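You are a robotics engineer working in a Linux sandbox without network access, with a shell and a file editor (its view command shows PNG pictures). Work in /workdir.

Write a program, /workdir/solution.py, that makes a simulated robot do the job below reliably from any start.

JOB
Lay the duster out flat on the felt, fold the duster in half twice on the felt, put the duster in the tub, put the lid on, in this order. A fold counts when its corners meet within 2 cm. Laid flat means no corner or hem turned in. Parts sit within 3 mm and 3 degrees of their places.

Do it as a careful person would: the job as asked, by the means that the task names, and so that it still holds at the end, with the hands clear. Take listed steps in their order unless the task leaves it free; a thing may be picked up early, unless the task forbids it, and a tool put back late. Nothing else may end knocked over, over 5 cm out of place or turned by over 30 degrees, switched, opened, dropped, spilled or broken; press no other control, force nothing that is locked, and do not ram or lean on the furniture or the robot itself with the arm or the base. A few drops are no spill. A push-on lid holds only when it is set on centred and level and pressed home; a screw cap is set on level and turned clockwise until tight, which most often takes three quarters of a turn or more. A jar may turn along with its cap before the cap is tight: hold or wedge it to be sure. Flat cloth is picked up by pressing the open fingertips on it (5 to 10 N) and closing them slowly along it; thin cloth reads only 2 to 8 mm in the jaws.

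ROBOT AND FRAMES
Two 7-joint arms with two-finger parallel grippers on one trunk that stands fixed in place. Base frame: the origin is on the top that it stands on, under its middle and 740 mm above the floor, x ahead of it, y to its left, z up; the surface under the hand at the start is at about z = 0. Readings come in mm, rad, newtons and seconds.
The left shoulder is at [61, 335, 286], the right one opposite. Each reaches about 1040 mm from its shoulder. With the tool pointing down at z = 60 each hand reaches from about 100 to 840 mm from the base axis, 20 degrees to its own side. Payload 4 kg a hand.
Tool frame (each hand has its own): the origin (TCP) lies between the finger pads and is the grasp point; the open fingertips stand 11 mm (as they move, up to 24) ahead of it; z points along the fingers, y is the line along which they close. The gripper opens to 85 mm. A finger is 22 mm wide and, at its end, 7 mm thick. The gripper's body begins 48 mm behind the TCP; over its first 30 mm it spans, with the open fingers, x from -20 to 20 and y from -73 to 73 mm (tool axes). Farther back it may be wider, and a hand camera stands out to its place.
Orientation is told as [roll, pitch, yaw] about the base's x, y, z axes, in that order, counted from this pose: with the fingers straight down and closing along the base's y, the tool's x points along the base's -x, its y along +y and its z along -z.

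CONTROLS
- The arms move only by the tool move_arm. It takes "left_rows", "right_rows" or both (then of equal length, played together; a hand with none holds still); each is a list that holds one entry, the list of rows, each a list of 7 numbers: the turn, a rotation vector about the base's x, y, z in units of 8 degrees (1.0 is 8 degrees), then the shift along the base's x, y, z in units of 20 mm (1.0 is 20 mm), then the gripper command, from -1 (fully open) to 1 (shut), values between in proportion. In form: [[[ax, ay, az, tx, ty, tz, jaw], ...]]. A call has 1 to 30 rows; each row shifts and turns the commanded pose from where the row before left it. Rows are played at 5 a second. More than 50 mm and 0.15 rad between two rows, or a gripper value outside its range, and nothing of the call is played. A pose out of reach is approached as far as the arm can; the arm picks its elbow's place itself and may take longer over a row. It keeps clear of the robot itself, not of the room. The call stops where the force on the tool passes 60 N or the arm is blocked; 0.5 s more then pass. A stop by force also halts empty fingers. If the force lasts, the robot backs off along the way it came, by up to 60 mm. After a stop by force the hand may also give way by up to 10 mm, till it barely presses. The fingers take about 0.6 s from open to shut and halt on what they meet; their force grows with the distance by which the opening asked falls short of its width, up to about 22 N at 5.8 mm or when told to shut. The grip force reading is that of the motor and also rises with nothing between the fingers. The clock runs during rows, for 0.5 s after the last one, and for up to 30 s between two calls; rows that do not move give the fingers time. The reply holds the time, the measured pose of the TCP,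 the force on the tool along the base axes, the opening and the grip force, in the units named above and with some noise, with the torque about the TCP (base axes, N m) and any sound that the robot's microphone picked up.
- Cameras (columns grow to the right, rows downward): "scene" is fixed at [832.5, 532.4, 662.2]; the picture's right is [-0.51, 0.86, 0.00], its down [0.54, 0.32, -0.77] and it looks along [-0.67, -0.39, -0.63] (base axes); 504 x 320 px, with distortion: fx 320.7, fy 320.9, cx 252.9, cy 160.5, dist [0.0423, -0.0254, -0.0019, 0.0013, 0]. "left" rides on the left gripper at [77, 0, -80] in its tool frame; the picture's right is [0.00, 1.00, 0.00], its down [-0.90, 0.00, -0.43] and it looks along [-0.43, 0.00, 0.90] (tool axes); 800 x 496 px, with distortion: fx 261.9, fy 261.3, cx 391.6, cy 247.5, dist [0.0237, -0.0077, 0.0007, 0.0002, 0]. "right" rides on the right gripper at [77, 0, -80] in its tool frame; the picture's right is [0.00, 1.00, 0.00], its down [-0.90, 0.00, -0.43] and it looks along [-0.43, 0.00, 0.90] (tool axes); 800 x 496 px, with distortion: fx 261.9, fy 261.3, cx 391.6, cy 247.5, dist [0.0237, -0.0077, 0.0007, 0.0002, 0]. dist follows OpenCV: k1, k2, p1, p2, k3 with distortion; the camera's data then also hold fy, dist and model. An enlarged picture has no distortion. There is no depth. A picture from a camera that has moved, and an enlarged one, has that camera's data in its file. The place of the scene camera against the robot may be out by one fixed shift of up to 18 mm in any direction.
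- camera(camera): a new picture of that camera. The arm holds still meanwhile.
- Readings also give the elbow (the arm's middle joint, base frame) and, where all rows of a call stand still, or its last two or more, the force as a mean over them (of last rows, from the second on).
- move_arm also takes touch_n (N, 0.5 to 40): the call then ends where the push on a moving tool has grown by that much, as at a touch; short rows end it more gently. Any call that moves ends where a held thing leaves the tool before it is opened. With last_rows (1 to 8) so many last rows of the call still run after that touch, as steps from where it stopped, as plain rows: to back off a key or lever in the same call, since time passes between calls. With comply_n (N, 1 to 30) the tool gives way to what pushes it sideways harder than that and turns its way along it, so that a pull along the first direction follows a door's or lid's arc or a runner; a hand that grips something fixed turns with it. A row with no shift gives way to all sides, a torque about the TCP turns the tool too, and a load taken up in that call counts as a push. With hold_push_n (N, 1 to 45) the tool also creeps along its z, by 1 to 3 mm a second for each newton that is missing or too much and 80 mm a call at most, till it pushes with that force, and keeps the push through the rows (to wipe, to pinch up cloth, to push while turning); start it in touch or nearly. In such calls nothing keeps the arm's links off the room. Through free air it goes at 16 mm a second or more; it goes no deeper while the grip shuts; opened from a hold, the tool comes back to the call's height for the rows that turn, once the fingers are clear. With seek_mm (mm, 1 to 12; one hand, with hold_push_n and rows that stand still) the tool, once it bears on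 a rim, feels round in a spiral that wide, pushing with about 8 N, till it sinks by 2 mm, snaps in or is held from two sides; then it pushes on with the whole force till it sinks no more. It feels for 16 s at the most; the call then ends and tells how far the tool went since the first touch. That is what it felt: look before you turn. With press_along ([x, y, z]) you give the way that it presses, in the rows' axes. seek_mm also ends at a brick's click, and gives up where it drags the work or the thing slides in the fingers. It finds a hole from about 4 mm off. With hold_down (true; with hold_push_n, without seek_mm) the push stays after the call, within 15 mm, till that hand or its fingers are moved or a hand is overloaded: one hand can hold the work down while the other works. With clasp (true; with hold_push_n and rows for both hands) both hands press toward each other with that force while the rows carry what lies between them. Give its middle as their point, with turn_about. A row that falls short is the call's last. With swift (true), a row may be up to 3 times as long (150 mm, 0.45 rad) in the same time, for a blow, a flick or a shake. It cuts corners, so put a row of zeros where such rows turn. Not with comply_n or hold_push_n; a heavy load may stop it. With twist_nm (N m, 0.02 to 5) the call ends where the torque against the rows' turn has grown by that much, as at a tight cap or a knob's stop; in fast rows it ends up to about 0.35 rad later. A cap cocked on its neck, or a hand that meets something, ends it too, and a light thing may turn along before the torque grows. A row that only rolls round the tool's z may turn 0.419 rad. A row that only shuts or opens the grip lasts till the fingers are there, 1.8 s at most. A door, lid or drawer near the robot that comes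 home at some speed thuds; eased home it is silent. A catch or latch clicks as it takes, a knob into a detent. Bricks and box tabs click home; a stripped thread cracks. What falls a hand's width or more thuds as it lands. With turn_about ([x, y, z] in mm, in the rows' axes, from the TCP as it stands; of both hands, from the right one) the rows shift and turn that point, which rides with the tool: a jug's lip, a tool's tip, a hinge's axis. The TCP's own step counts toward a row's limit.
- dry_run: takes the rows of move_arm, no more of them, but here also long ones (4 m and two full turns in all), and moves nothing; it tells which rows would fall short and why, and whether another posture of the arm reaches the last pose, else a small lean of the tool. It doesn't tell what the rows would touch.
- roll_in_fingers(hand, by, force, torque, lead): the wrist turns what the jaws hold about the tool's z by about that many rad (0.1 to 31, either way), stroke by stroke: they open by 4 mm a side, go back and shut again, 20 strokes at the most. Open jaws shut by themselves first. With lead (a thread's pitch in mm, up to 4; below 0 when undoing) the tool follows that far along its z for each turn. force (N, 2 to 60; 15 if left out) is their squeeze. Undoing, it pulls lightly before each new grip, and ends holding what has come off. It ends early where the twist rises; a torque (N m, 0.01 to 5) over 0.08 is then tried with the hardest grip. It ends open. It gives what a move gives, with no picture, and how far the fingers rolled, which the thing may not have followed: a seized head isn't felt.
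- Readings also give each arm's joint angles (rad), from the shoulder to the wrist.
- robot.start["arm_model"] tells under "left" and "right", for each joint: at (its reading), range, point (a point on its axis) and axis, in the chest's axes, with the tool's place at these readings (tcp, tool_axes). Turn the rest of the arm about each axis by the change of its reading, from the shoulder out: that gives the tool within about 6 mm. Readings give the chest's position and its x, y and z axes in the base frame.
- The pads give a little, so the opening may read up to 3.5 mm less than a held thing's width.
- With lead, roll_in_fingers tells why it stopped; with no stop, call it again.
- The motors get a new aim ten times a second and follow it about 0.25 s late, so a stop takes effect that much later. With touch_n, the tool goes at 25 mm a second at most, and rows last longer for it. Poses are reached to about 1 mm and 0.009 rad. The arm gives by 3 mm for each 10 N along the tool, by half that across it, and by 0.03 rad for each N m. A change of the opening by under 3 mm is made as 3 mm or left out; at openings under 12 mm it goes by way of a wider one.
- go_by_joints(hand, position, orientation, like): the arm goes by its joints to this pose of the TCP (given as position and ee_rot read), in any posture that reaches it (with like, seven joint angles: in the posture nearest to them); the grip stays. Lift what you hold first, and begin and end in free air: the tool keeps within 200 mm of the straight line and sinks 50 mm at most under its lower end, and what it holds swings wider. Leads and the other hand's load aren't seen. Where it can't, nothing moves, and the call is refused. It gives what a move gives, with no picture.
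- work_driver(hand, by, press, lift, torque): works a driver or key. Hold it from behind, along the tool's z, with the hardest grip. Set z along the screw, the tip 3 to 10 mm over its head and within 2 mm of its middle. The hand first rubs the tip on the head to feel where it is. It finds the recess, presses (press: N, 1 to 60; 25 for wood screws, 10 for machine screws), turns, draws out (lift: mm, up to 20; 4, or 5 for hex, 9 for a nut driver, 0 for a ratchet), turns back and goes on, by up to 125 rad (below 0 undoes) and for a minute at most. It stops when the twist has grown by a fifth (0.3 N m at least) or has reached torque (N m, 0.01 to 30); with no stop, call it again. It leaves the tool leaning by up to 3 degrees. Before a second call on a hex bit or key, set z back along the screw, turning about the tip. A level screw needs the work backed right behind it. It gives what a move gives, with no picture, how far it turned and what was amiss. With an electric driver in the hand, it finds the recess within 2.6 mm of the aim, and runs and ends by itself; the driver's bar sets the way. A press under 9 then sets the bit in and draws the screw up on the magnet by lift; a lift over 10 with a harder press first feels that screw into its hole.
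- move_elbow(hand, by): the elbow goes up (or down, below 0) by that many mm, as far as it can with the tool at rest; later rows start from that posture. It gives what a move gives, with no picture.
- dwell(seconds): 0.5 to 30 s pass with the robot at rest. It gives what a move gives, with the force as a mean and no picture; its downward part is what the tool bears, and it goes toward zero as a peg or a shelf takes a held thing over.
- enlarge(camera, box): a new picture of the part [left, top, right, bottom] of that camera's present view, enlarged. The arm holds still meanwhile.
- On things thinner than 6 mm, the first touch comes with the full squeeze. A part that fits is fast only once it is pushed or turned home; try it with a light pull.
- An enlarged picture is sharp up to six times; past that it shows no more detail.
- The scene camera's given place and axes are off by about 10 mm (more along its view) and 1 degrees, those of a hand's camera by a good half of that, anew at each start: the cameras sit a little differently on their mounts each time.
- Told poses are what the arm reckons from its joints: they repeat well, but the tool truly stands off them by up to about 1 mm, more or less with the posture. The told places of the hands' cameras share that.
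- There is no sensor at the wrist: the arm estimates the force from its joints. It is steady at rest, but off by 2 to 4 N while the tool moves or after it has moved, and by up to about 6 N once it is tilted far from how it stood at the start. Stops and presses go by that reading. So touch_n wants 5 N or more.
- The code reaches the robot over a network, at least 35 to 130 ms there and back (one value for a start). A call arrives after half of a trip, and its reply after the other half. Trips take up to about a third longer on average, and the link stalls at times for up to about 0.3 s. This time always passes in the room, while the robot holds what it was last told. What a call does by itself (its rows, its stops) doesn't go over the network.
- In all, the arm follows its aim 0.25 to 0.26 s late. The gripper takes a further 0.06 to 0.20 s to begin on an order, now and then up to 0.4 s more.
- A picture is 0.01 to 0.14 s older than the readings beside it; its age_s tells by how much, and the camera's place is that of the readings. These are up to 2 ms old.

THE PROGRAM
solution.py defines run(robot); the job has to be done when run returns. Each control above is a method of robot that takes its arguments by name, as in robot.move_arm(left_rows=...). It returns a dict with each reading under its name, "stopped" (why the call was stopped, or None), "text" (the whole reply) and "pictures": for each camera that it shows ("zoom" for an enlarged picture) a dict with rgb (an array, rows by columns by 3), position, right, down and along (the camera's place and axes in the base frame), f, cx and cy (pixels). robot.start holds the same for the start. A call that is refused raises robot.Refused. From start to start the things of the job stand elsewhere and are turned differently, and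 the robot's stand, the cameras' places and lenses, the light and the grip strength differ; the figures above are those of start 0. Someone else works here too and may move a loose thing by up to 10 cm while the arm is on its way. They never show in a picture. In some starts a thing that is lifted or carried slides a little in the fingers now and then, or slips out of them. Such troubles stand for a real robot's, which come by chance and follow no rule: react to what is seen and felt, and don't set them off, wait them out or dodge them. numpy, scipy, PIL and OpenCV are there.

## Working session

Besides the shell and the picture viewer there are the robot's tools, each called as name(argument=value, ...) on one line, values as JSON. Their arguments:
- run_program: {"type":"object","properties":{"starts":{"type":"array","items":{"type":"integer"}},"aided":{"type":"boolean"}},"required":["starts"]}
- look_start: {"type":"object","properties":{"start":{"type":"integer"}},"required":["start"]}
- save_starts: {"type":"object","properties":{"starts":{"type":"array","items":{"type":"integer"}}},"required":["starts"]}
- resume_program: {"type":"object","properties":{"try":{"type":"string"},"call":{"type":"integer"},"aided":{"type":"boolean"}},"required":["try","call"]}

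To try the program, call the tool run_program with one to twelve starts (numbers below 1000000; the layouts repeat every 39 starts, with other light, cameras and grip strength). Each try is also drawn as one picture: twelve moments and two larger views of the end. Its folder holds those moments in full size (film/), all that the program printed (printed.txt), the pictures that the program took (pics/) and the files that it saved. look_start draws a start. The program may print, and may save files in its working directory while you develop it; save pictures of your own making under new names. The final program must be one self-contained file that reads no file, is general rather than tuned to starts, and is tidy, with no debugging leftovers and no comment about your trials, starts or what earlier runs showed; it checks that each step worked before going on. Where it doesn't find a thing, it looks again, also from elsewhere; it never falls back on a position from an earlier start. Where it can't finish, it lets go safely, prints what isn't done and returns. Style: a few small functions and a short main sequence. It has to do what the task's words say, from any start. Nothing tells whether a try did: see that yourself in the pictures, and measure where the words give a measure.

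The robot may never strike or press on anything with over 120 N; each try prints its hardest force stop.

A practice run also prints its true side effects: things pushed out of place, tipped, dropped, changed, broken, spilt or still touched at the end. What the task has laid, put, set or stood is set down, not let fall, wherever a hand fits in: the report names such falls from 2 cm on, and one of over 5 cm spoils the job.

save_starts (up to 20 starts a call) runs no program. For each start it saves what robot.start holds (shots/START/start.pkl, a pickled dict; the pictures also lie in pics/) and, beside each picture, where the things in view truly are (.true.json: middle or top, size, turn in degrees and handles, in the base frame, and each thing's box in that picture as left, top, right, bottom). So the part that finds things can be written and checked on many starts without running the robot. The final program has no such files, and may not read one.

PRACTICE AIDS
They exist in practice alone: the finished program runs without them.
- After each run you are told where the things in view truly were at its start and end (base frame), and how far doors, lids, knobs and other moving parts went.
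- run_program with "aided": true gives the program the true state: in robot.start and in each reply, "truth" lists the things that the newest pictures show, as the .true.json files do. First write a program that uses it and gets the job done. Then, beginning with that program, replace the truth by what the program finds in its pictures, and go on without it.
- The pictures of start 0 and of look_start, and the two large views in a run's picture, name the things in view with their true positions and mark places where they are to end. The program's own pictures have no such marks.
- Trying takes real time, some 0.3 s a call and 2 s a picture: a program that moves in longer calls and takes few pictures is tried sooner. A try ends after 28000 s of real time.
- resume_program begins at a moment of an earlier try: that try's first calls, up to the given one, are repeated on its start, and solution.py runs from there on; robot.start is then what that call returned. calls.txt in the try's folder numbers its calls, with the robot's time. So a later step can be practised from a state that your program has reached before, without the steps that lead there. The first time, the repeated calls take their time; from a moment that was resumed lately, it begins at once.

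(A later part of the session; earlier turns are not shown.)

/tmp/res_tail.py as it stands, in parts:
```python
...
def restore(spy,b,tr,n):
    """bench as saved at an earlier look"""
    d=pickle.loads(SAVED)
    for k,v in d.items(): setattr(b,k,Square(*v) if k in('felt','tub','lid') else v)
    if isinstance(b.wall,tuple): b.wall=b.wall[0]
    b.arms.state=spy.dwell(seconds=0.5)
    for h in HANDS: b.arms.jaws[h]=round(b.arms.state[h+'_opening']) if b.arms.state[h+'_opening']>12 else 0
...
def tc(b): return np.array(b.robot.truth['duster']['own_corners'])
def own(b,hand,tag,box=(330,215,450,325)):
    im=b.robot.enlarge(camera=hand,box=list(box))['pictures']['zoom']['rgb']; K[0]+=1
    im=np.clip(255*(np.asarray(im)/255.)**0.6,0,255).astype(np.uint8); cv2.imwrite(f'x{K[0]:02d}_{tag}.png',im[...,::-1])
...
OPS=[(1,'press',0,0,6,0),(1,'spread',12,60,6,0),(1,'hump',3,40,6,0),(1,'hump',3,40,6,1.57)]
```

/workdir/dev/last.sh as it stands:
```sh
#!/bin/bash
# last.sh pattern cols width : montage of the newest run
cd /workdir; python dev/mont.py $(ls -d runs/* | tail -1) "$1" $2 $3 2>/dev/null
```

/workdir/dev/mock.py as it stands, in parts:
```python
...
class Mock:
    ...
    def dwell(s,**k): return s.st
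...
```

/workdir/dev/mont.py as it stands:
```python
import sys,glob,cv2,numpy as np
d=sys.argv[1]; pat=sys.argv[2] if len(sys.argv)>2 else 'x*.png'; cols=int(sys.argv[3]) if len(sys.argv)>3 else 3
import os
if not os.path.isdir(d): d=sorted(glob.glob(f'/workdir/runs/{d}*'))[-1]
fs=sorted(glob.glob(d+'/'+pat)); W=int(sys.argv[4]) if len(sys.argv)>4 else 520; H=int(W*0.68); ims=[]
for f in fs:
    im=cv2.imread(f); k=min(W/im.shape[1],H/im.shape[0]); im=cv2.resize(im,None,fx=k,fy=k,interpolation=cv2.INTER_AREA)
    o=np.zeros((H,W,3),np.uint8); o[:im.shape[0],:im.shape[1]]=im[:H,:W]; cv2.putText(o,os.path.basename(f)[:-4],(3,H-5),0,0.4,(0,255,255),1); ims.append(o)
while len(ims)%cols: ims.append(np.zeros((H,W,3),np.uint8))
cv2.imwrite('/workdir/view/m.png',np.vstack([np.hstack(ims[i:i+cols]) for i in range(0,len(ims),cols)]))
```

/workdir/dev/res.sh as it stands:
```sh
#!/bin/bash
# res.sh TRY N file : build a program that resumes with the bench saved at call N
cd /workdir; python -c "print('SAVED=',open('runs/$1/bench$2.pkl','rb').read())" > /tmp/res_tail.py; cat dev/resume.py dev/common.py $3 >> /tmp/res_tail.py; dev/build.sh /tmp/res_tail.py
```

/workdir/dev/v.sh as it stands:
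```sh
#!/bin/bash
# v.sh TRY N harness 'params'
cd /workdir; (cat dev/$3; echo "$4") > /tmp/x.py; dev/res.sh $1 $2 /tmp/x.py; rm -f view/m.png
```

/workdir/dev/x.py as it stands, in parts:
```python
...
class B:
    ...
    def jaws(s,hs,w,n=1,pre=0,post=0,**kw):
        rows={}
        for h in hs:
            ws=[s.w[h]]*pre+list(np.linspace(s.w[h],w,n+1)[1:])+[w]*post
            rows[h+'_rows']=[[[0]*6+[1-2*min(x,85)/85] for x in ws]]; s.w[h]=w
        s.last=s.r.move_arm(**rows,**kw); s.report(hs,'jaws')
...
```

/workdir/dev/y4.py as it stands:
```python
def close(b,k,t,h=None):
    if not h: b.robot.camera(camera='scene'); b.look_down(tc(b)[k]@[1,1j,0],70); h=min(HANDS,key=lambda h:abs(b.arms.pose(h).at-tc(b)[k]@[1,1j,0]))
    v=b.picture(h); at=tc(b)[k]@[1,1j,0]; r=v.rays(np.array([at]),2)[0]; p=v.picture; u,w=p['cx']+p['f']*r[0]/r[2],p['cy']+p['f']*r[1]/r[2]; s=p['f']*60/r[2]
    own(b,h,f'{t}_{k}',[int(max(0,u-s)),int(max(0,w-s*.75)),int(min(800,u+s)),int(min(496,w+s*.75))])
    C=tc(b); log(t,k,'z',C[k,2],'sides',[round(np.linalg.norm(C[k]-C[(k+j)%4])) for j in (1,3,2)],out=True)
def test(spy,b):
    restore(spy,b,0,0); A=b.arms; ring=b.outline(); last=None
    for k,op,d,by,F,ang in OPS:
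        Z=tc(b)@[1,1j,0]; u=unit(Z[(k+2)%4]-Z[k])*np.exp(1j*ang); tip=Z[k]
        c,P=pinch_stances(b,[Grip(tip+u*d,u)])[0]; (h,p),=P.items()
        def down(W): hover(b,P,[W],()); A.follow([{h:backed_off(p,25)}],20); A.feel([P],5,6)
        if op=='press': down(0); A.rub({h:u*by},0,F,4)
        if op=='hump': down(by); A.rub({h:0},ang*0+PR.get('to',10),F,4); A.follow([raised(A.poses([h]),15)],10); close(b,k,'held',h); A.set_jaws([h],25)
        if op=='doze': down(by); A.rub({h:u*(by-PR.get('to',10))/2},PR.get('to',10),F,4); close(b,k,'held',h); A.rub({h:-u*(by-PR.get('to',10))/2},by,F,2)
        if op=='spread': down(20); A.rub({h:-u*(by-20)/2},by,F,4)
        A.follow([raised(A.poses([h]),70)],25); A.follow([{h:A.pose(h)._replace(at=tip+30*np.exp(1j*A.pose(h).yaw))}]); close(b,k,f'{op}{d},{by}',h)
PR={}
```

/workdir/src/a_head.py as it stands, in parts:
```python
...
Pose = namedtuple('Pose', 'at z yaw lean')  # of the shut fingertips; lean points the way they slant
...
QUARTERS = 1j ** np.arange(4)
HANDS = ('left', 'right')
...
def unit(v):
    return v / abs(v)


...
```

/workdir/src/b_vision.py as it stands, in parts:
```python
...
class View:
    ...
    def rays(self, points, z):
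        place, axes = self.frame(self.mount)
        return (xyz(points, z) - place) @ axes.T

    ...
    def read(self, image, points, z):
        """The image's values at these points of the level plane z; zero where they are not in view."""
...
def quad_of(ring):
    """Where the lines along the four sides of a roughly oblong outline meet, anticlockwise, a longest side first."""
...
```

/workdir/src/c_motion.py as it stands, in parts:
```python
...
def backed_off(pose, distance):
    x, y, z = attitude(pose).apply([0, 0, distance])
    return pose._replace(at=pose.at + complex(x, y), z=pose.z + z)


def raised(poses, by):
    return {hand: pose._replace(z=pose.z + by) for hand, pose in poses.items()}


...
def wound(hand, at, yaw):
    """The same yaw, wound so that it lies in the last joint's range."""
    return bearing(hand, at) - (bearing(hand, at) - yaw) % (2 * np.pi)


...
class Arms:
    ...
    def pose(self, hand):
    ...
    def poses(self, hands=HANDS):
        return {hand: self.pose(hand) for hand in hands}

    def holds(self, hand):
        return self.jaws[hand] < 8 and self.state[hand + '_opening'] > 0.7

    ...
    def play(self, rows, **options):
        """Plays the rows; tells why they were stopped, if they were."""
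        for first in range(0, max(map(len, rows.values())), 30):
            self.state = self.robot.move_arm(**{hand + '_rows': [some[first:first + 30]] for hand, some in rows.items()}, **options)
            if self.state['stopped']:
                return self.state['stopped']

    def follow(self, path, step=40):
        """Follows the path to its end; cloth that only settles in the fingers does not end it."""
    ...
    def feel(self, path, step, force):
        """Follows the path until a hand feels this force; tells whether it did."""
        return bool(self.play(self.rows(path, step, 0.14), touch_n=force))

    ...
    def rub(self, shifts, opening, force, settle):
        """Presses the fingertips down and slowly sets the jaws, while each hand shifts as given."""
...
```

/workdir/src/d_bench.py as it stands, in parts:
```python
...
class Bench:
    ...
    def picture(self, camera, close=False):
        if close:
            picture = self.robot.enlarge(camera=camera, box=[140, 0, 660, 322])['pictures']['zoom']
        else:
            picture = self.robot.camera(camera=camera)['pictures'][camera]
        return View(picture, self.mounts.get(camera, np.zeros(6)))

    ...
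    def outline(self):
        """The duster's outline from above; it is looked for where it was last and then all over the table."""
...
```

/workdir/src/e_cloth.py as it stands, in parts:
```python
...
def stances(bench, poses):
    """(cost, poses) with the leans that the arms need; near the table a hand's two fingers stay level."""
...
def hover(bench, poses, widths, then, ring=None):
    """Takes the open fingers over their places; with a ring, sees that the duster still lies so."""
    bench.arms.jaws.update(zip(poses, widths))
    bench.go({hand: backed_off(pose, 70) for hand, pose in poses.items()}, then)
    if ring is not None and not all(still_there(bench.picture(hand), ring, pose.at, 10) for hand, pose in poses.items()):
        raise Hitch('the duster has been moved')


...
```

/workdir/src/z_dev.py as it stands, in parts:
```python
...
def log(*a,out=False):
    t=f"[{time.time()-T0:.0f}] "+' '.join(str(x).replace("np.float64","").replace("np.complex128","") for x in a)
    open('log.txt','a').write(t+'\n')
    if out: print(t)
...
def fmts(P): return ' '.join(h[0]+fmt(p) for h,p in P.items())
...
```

resume_program(try="086_start3", call=144, aided=true)

```text
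start 3: the program ran to its end; ended at 332 s after 54 calls; force stops 0; side effects: none; picture: runs/087_start3/film.png
truly, at the start (base frame, mm): duster middle [198.0, 102.0, 16.0], its own corners [[288.0, 113.0, 1.0], [261.0, 27.0, 4.0], [107.0, 148.0, 1.0], [240.0, 172.0, 1.0]], 26% lying open; felt top [474.0, 276.0, 0.0], turned 45.0 degrees; duster tub top [730.0, 424.0, 4.0], turned 50.0 degrees; tub middle [730.0, 424.0, 25.0], turned 50.0 degrees; tub lid middle [480.0, 622.0, 17.0], turned -123.0 degrees
truly, at the end (base frame, mm): duster middle [535.0, 256.0, 2.0], its own corners [[697.0, 288.0, 10.0], [546.0, 442.0, 18.0], [333.0, 267.0, 8.0], [495.0, 89.0, 2.0]], 86% lying open; felt top [474.0, 276.0, 0.0], turned 45.0 degrees; duster tub top [730.0, 424.0, 4.0], turned 50.0 degrees; tub middle [730.0, 424.0, 25.0], turned 50.0 degrees; tub lid middle [480.0, 622.0, 17.0], turned -123.0 degrees
[79] press0,0 1 z 16.0 sides [263, 167, 311]
[95] spread12,60 1 z 17.0 sides [273, 202, 343]
[112] held 1 z 30.0 sides [258, 199, 325]
[119] hump3,40 1 z 19.0 sides [273, 207, 344]
[139] held 1 z 24.0 sides [279, 205, 352]
[144] hump3,40 1 z 18.0 sides [276, 216, 357]
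[144] end t 331.9 calls 54 [(0.76)]
```

```bash
cd /workdir; dev/last.sh 'x*.png' 3 600; ls view/m.png
```

```text
view/m.png
```

View /workdir/view/m.png

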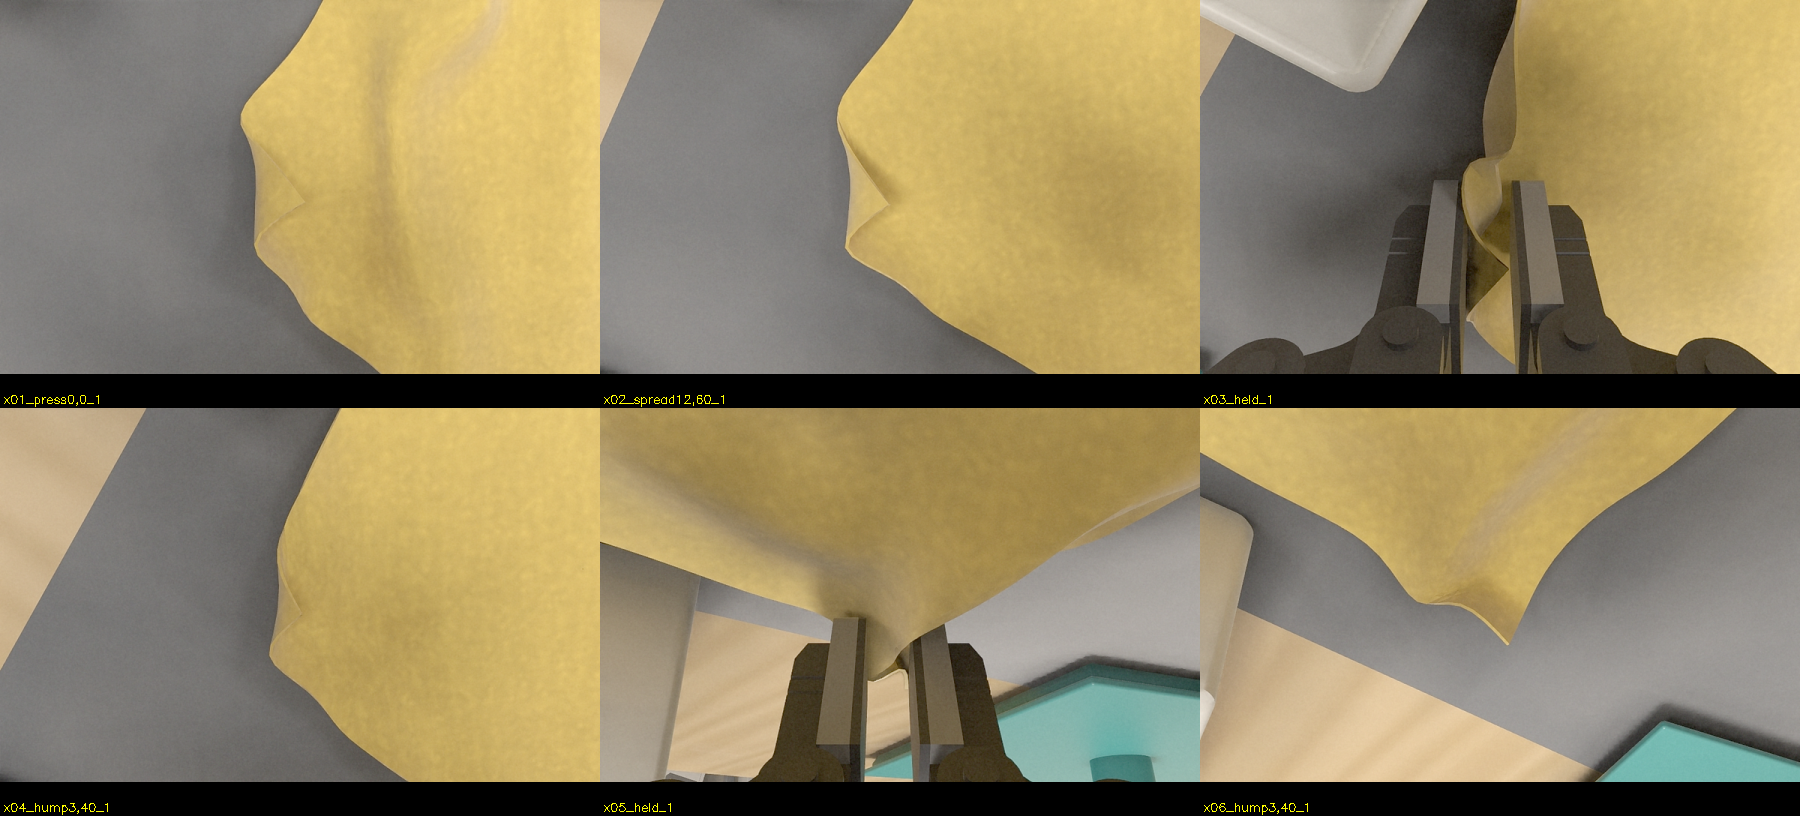

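```bash
cd /workdir; sed -i "s/if op=='spread': down(20); A.rub({h:-u\*(by-20)\/2},by,F,4)/if op=='spread': down(0); A.rub({h:-u*by\/2},by,F,4)/" dev/y4.py; dev/v.sh 086_start3 23 y4.py "OPS=[(1,'spread',20,70,6,0),(1,'spread',30,50,10,0),(3,'spread',30,70,6,0)]"
```

```text
(no output)
```

resume_program(try="086_start3", call=144, aided=true)

```text
start 3: the program ran to its end; ended at 327 s after 49 calls; force stops 0; side effects: none; picture: runs/088_start3/film.png
truly, at the start (base frame, mm): duster middle [198.0, 102.0, 16.0], its own corners [[288.0, 113.0, 1.0], [261.0, 27.0, 4.0], [107.0, 148.0, 1.0], [240.0, 172.0, 1.0]], 26% lying open; felt top [474.0, 276.0, 0.0], turned 45.0 degrees; duster tub top [730.0, 424.0, 4.0], turned 50.0 degrees; tub middle [730.0, 424.0, 25.0], turned 50.0 degrees; tub lid middle [480.0, 622.0, 17.0], turned -123.0 degrees
truly, at the end (base frame, mm): duster middle [529.0, 200.0, 2.0], its own corners [[687.0, 237.0, 10.0], [538.0, 393.0, 19.0], [325.0, 201.0, 8.0], [496.0, 24.0, 2.0]], 87% lying open; felt top [474.0, 276.0, 0.0], turned 45.0 degrees; duster tub top [730.0, 424.0, 4.0], turned 50.0 degrees; tub middle [730.0, 424.0, 25.0], turned 50.0 degrees; tub lid middle [480.0, 622.0, 17.0], turned -123.0 degrees
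[26] spread20,70 1 z 23.0 sides [282, 210, 355]
[45] spread30,50 1 z 18.0 sides [286, 220, 365]
[67] spread30,70 3 z 2.0 sides [286, 246, 372]
[67] end t 327.2 calls 49 [(0.76)]
```

```bash
cd /workdir; dev/last.sh 'x*.png' 3 600; ls view/m.png
```

```text
view/m.png
```

View /workdir/view/m.png

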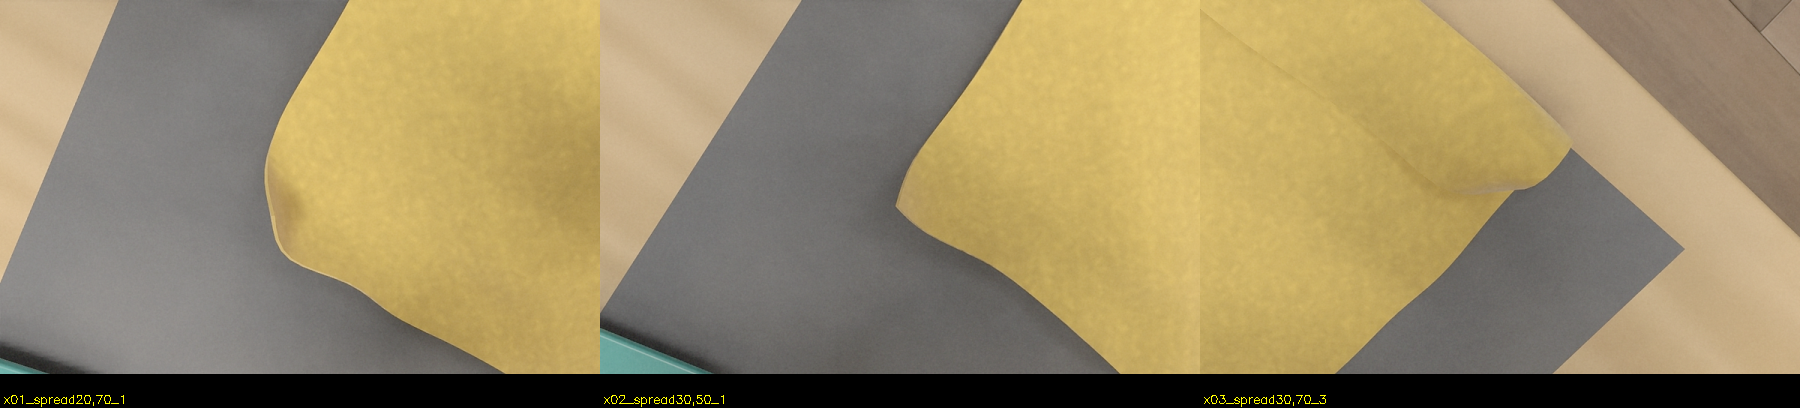

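```bash
cd /workdir; python - <<'E'
s=open('dev/y4.py').read()
s=s.replace("        if op=='spread'","        if op=='iron': down(0); A.rub({h:-u*by/2},by,F,4); A.state=spy.dwell(seconds=PR['t'].pop(0)); log(A.state[h+'_contact_force'],A.pose(h).z,out=True)\n        if op=='spread'")
open('dev/y4.py','w').write(s)
E
dev/v.sh 086_start3 23 y4.py "PR={'t':[6,20,1]};OPS=[(1,'iron',20,46,6,0),(1,'iron',35,30,6,0),(1,'iron',35,26,20,0)]"
```

```text
(no output)
```

resume_program(try="086_start3", call=144, aided=true)

```text
start 3: the program ran to its end; ended at 351 s after 49 calls; force stops 0; side effects: none; picture: runs/089_start3/film.png
truly, at the start (base frame, mm): duster middle [198.0, 102.0, 16.0], its own corners [[288.0, 113.0, 1.0], [261.0, 27.0, 4.0], [107.0, 148.0, 1.0], [240.0, 172.0, 1.0]], 26% lying open; felt top [474.0, 276.0, 0.0], turned 45.0 degrees; duster tub top [730.0, 424.0, 4.0], turned 50.0 degrees; tub middle [730.0, 424.0, 25.0], turned 50.0 degrees; tub lid middle [480.0, 622.0, 17.0], turned -123.0 degrees
truly, at the end (base frame, mm): duster middle [540.0, 254.0, 2.0], its own corners [[701.0, 275.0, 10.0], [562.0, 421.0, 22.0], [337.0, 273.0, 8.0], [492.0, 89.0, 2.0]], 87% lying open; felt top [474.0, 276.0, 0.0], turned 45.0 degrees; duster tub top [730.0, 424.0, 4.0], turned 50.0 degrees; tub middle [730.0, 424.0, 25.0], turned 50.0 degrees; tub lid middle [480.0, 622.0, 17.0], turned -123.0 degrees
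[30] [-1.4, -1.5, 7.3] -1.399952000016004
[34] iron20,46 1 z 22.0 sides [274, 198, 340]
[73] [-0.8, -1.4, 5.2] 1.572699962759465
[77] iron35,30 1 z 21.0 sides [273, 203, 342]
[95] [-3.1, -1.2, 19.3] 0.20515466117310766
[96] EXC Hitch('the left hand did not get there: stopped in row 3 (left hand): the held thing left the tool; the commanded pose is now the measured one') [('test', 1520), ('follow', 420)]
[96] end t 351.1 calls 49 [(0.76)]
```

```bash
cd /workdir; dev/last.sh 'x*.png' 3 600; ls view/m.png
```

```text
view/m.png
```

View /workdir/view/m.png

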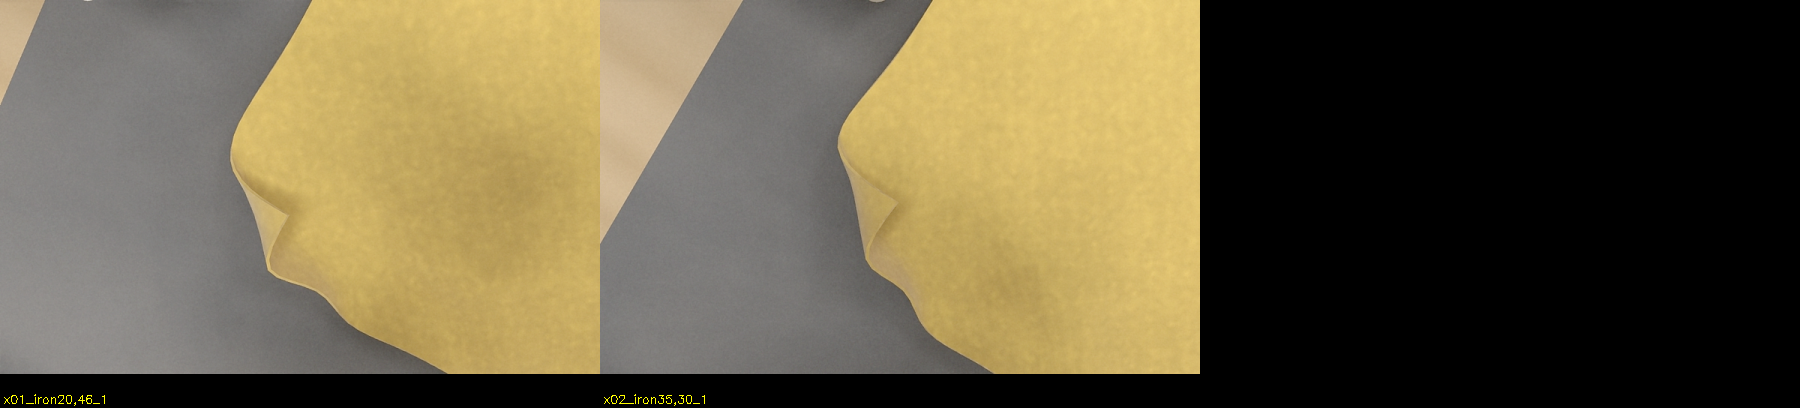

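```bash
cd /workdir; python - <<'E'
s=open('dev/y4.py').read()
s=s.replace("        if op=='spread'","""        if op=='skim':
            down(0); A.rub({h:0},0,3,0); z=A.pose(h).z; p=A.pose(h); A.follow([{h:p._replace(z=z+PR['gap'])}]); A.follow([{h:p._replace(z=z+PR['gap'],at=p.at-u*by)}],5); log('z',z,A.pose(h).z,out=True); close(b,k,'skimmed',h)
            A.rub({h:0},0,F,0); A.state=spy.dwell(seconds=PR['t'].pop(0))
        if op=='spread'""")
open('dev/y4.py','w').write(s)
E
dev/v.sh 086_start3 23 y4.py "PR={'t':[0.5,15,0.5],'gap':2};OPS=[(1,'skim',25,58,5,0),(1,'skim',40,36,5,0),(1,'skim',40,34,15,0)]"
```

```text
(no output)
```

resume_program(try="086_start3", call=144, aided=true)

```text
start 3: the program ran to its end; ended at 344 s after 55 calls; force stops 0; side effects: none; picture: runs/090_start3/film.png
truly, at the start (base frame, mm): duster middle [198.0, 102.0, 16.0], its own corners [[288.0, 113.0, 1.0], [261.0, 27.0, 4.0], [107.0, 148.0, 1.0], [240.0, 172.0, 1.0]], 26% lying open; felt top [474.0, 276.0, 0.0], turned 45.0 degrees; duster tub top [730.0, 424.0, 4.0], turned 50.0 degrees; tub middle [730.0, 424.0, 25.0], turned 50.0 degrees; tub lid middle [480.0, 622.0, 17.0], turned -123.0 degrees
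truly, at the end (base frame, mm): duster middle [520.0, 272.0, 2.0], its own corners [[679.0, 317.0, 11.0], [517.0, 452.0, 25.0], [316.0, 256.0, 7.0], [500.0, 103.0, 2.0]], 87% lying open; felt top [474.0, 276.0, 0.0], turned 45.0 degrees; duster tub top [658.0, 476.0, 4.0], turned 49.0 degrees; tub middle [658.0, 476.0, 25.0], turned 49.0 degrees; tub lid middle [480.0, 622.0, 17.0], turned -123.0 degrees
[25] z 1.1001559996870007 3.500347998759004
[27] skimmed 1 z 16.0 sides [289, 200, 352]
[39] skim25,58 1 z 23.0 sides [284, 196, 345]
[53] z 1.000587997599002 3.4009719934390183
[55] skimmed 1 z 22.0 sides [290, 208, 357]
[92] skim40,36 1 z 25.0 sides [278, 208, 348]
[108] z 0.8000479999839989 2.6000959998720035
[110] skimmed 1 z 25.0 sides [281, 211, 350]
[123] skim40,34 1 z 25.0 sides [281, 211, 350]
[123] end t 344.1 calls 55 [(0.76)]
```

```bash
cd /workdir; dev/last.sh 'x*.png' 3 600; ls view/m.png
```

```text
view/m.png
```

View /workdir/view/m.png

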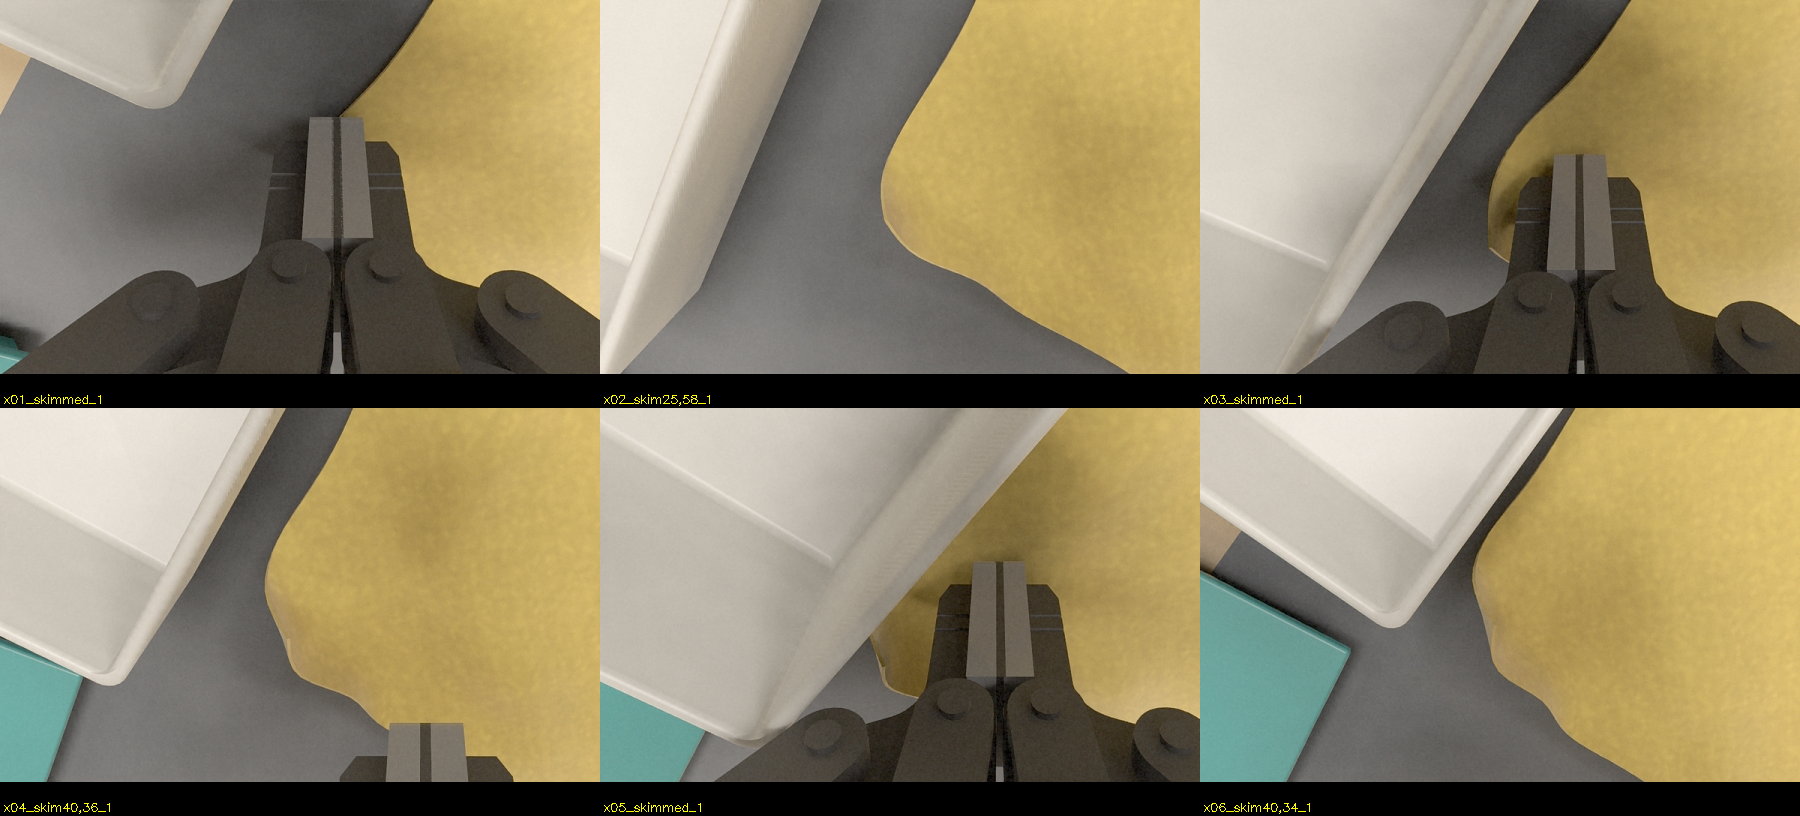

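```bash
cd /workdir; cat > dev/y5.py <<'E'
def close(b,k,t,h):
    v=b.picture(h); at=tc(b)[k]@[1,1j,0]; r=v.rays(np.array([at]),2)[0]; p=v.picture; u,w=p['cx']+p['f']*r[0]/r[2],p['cy']+p['f']*r[1]/r[2]; s=p['f']*60/r[2]
    own(b,h,f'{t}_{k}',[int(max(0,u-s)),int(max(0,w-s*.75)),int(min(800,u+s)),int(min(496,w+s*.75))])
    C=tc(b); log(t,k,'z',C[k,2],'sides',[round(np.linalg.norm(C[k]-C[(k+j)%4])) for j in (1,3,2)],out=True)
def test(spy,b):
    restore(spy,b,0,0); A=b.arms; ring=b.outline(); k=PR['k']; Z=tc(b)@[1,1j,0]; q=quad_of(ring); c=q[np.argmin(abs(q-Z[k]))]; u=unit(ring.mean()-c)
    cost,P=min((stances(b,{h:Pose(at,0,wound(h,at,np.angle(u*t)),0j) for h,at,t in zip(hs,(c+u*60,c+u*230),ts)}) for hs in permutations(HANDS) for ts in product((1j,-1j),QUARTERS)),key=cost_of)
    h,g=P; p=P[h]; log(cost,fmts(P),out=True); hover(b,P,[0,0],())
    def show(t): A.follow([{h:p._replace(z=60,at=c+u*15+30*np.exp(1j*p.yaw))}],25); close(b,k,t,h)
    show('before'); A.follow([{g:backed_off(P[g],16)}]); A.feel([{g:P[g]}],5,6); A.play({g:[[0]*6+[1]]*4},hold_push_n=10,hold_down=True)
    for a,e,F,t in OPS:
        s=p._replace(at=c+u*a); A.follow([{h:backed_off(s,30)},{h:backed_off(s,14)}],25); A.feel([{h:s}],5,5); A.rub({h:-u*(a-e)},0,F,2)
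        if t: A.state=spy.dwell(seconds=t)
        log(' F',A.state[h+'_contact_force'][2],A.state[g+'_contact_force'][2],out=True); A.follow([raised(A.poses([h]),40)],25); show(f'{a}to{e}F{F}t{t}')
    A.state=spy.dwell(seconds=10); close(b,k,'later',h)
E
dev/v.sh 080_start6 201 y5.py "PR={'k':1};OPS=[(60,8,4,0),(50,8,4,12),(50,-10,10,0)]"
```

```text
(no output)
```

resume_program(try="080_start6", call=201, aided=true)

```text
start 6: the program ran to its end; ended at 400 s after 6 calls; force stops 0; side effects: none; picture: runs/091_start6/film.png
truly, at the start (base frame, mm): duster middle [-54.0, -112.0, 15.0], its own corners [[45.0, -84.0, 1.0], [36.0, -164.0, 2.0], [-136.0, -92.0, 1.0], [-100.0, -30.0, 1.0]], 27% lying open; felt top [262.0, 64.0, 0.0], turned 45.0 degrees; duster tub top [514.0, 185.0, 4.0], turned 55.0 degrees; tub middle [514.0, 185.0, 25.0], turned 55.0 degrees; tub lid middle [307.0, 389.0, 17.0], turned -67.0 degrees
truly, at the end (base frame, mm): duster middle [220.0, 78.0, 2.0], its own corners [[225.0, -123.0, 1.0], [42.0, 74.0, 26.0], [218.0, 285.0, 1.0], [418.0, 84.0, 1.0]], 95% lying open; felt top [262.0, 64.0, 0.0], turned 45.0 degrees; duster tub top [514.0, 185.0, 4.0], turned 55.0 degrees; tub middle [514.0, 185.0, 25.0], turned 55.0 degrees; tub lid middle [307.0, 389.0, 17.0], turned -67.0 degrees
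[618] 0.0864 r(75,73,0 y-87 l7) l(245,81,0 y-267 l0)
[622] EXC Hitch('the duster slipped out of the fingers') [('test', 1511), ('hover', 761), ('go', 557), ('travel', 533), ('follow', 411)]
[622] end t 400.1 calls 6 [(0.95)]
```

```bash
cd /workdir; dev/last.sh 'x*.png' 3 600; ls view/m.png
```

```text
ls: cannot access 'view/m.png': No such file or directory
```

View /workdir/view/m.png

```text
The path /workdir/view/m.png does not exist. Please provide a valid path.
```

```bash
cd /workdir; python - <<'E'
s=open('src/c_motion.py').read()
s=s.replace("return self.jaws[hand] < 8 and self.state[hand + '_opening'] > 0.7","return self.jaws[hand] == 0 and self.state[hand + '_gripper_force'] > 3 and self.state[hand + '_opening'] > 0.7")
open('src/c_motion.py','w').write(s)
E
dev/v.sh 080_start6 201 y5.py "PR={'k':1};OPS=[(60,8,4,0),(50,8,4,12),(50,-10,10,0)]"
```

```text
(no output)
```

resume_program(try="080_start6", call=201, aided=true)

```text
start 6: the program ran to its end; ended at 450 s after 36 calls; force stops 0; side effects: duster is still touched; picture: runs/092_start6/film.png
truly, at the start (base frame, mm): duster middle [-54.0, -112.0, 15.0], its own corners [[45.0, -84.0, 1.0], [36.0, -164.0, 2.0], [-136.0, -92.0, 1.0], [-100.0, -30.0, 1.0]], 27% lying open; felt top [262.0, 64.0, 0.0], turned 45.0 degrees; duster tub top [514.0, 185.0, 4.0], turned 55.0 degrees; tub middle [514.0, 185.0, 25.0], turned 55.0 degrees; tub lid middle [307.0, 389.0, 17.0], turned -67.0 degrees
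truly, at the end (base frame, mm): duster middle [194.0, 66.0, 3.0], its own corners [[207.0, -115.0, 1.0], [48.0, 31.0, 27.0], [140.0, 246.0, 1.0], [385.0, 104.0, 1.0]], 81% lying open; felt top [262.0, 64.0, 0.0], turned 45.0 degrees; duster tub top [514.0, 185.0, 4.0], turned 55.0 degrees; tub middle [514.0, 185.0, 25.0], turned 55.0 degrees; tub lid middle [307.0, 389.0, 17.0], turned -67.0 degrees
[4] 0.08639999999999998 r(76,72,0 y-87 l7) l(245,81,0 y-267 l0)
[17] before 1 z 26.0 sides [276, 270, 377]
[35]  F 4.5 10.0
[42] 60to8F4t0 1 z 76.0 sides [281, 260, 399]
[78]  F 4.5 10.9
[85] 50to8F4t12 1 z 28.0 sides [256, 229, 368]
[96]  F 9.6 10.5
[100] EXC Hitch('the right hand did not get there: None') [('test', 1517), ('show', 1512), ('follow', 420)]
[100] end t 450.3 calls 36 [(0.95)]
```

```bash
cd /workdir; dev/last.sh 'x*.png' 3 600; ls view/m.png
```

```text
view/m.png
```

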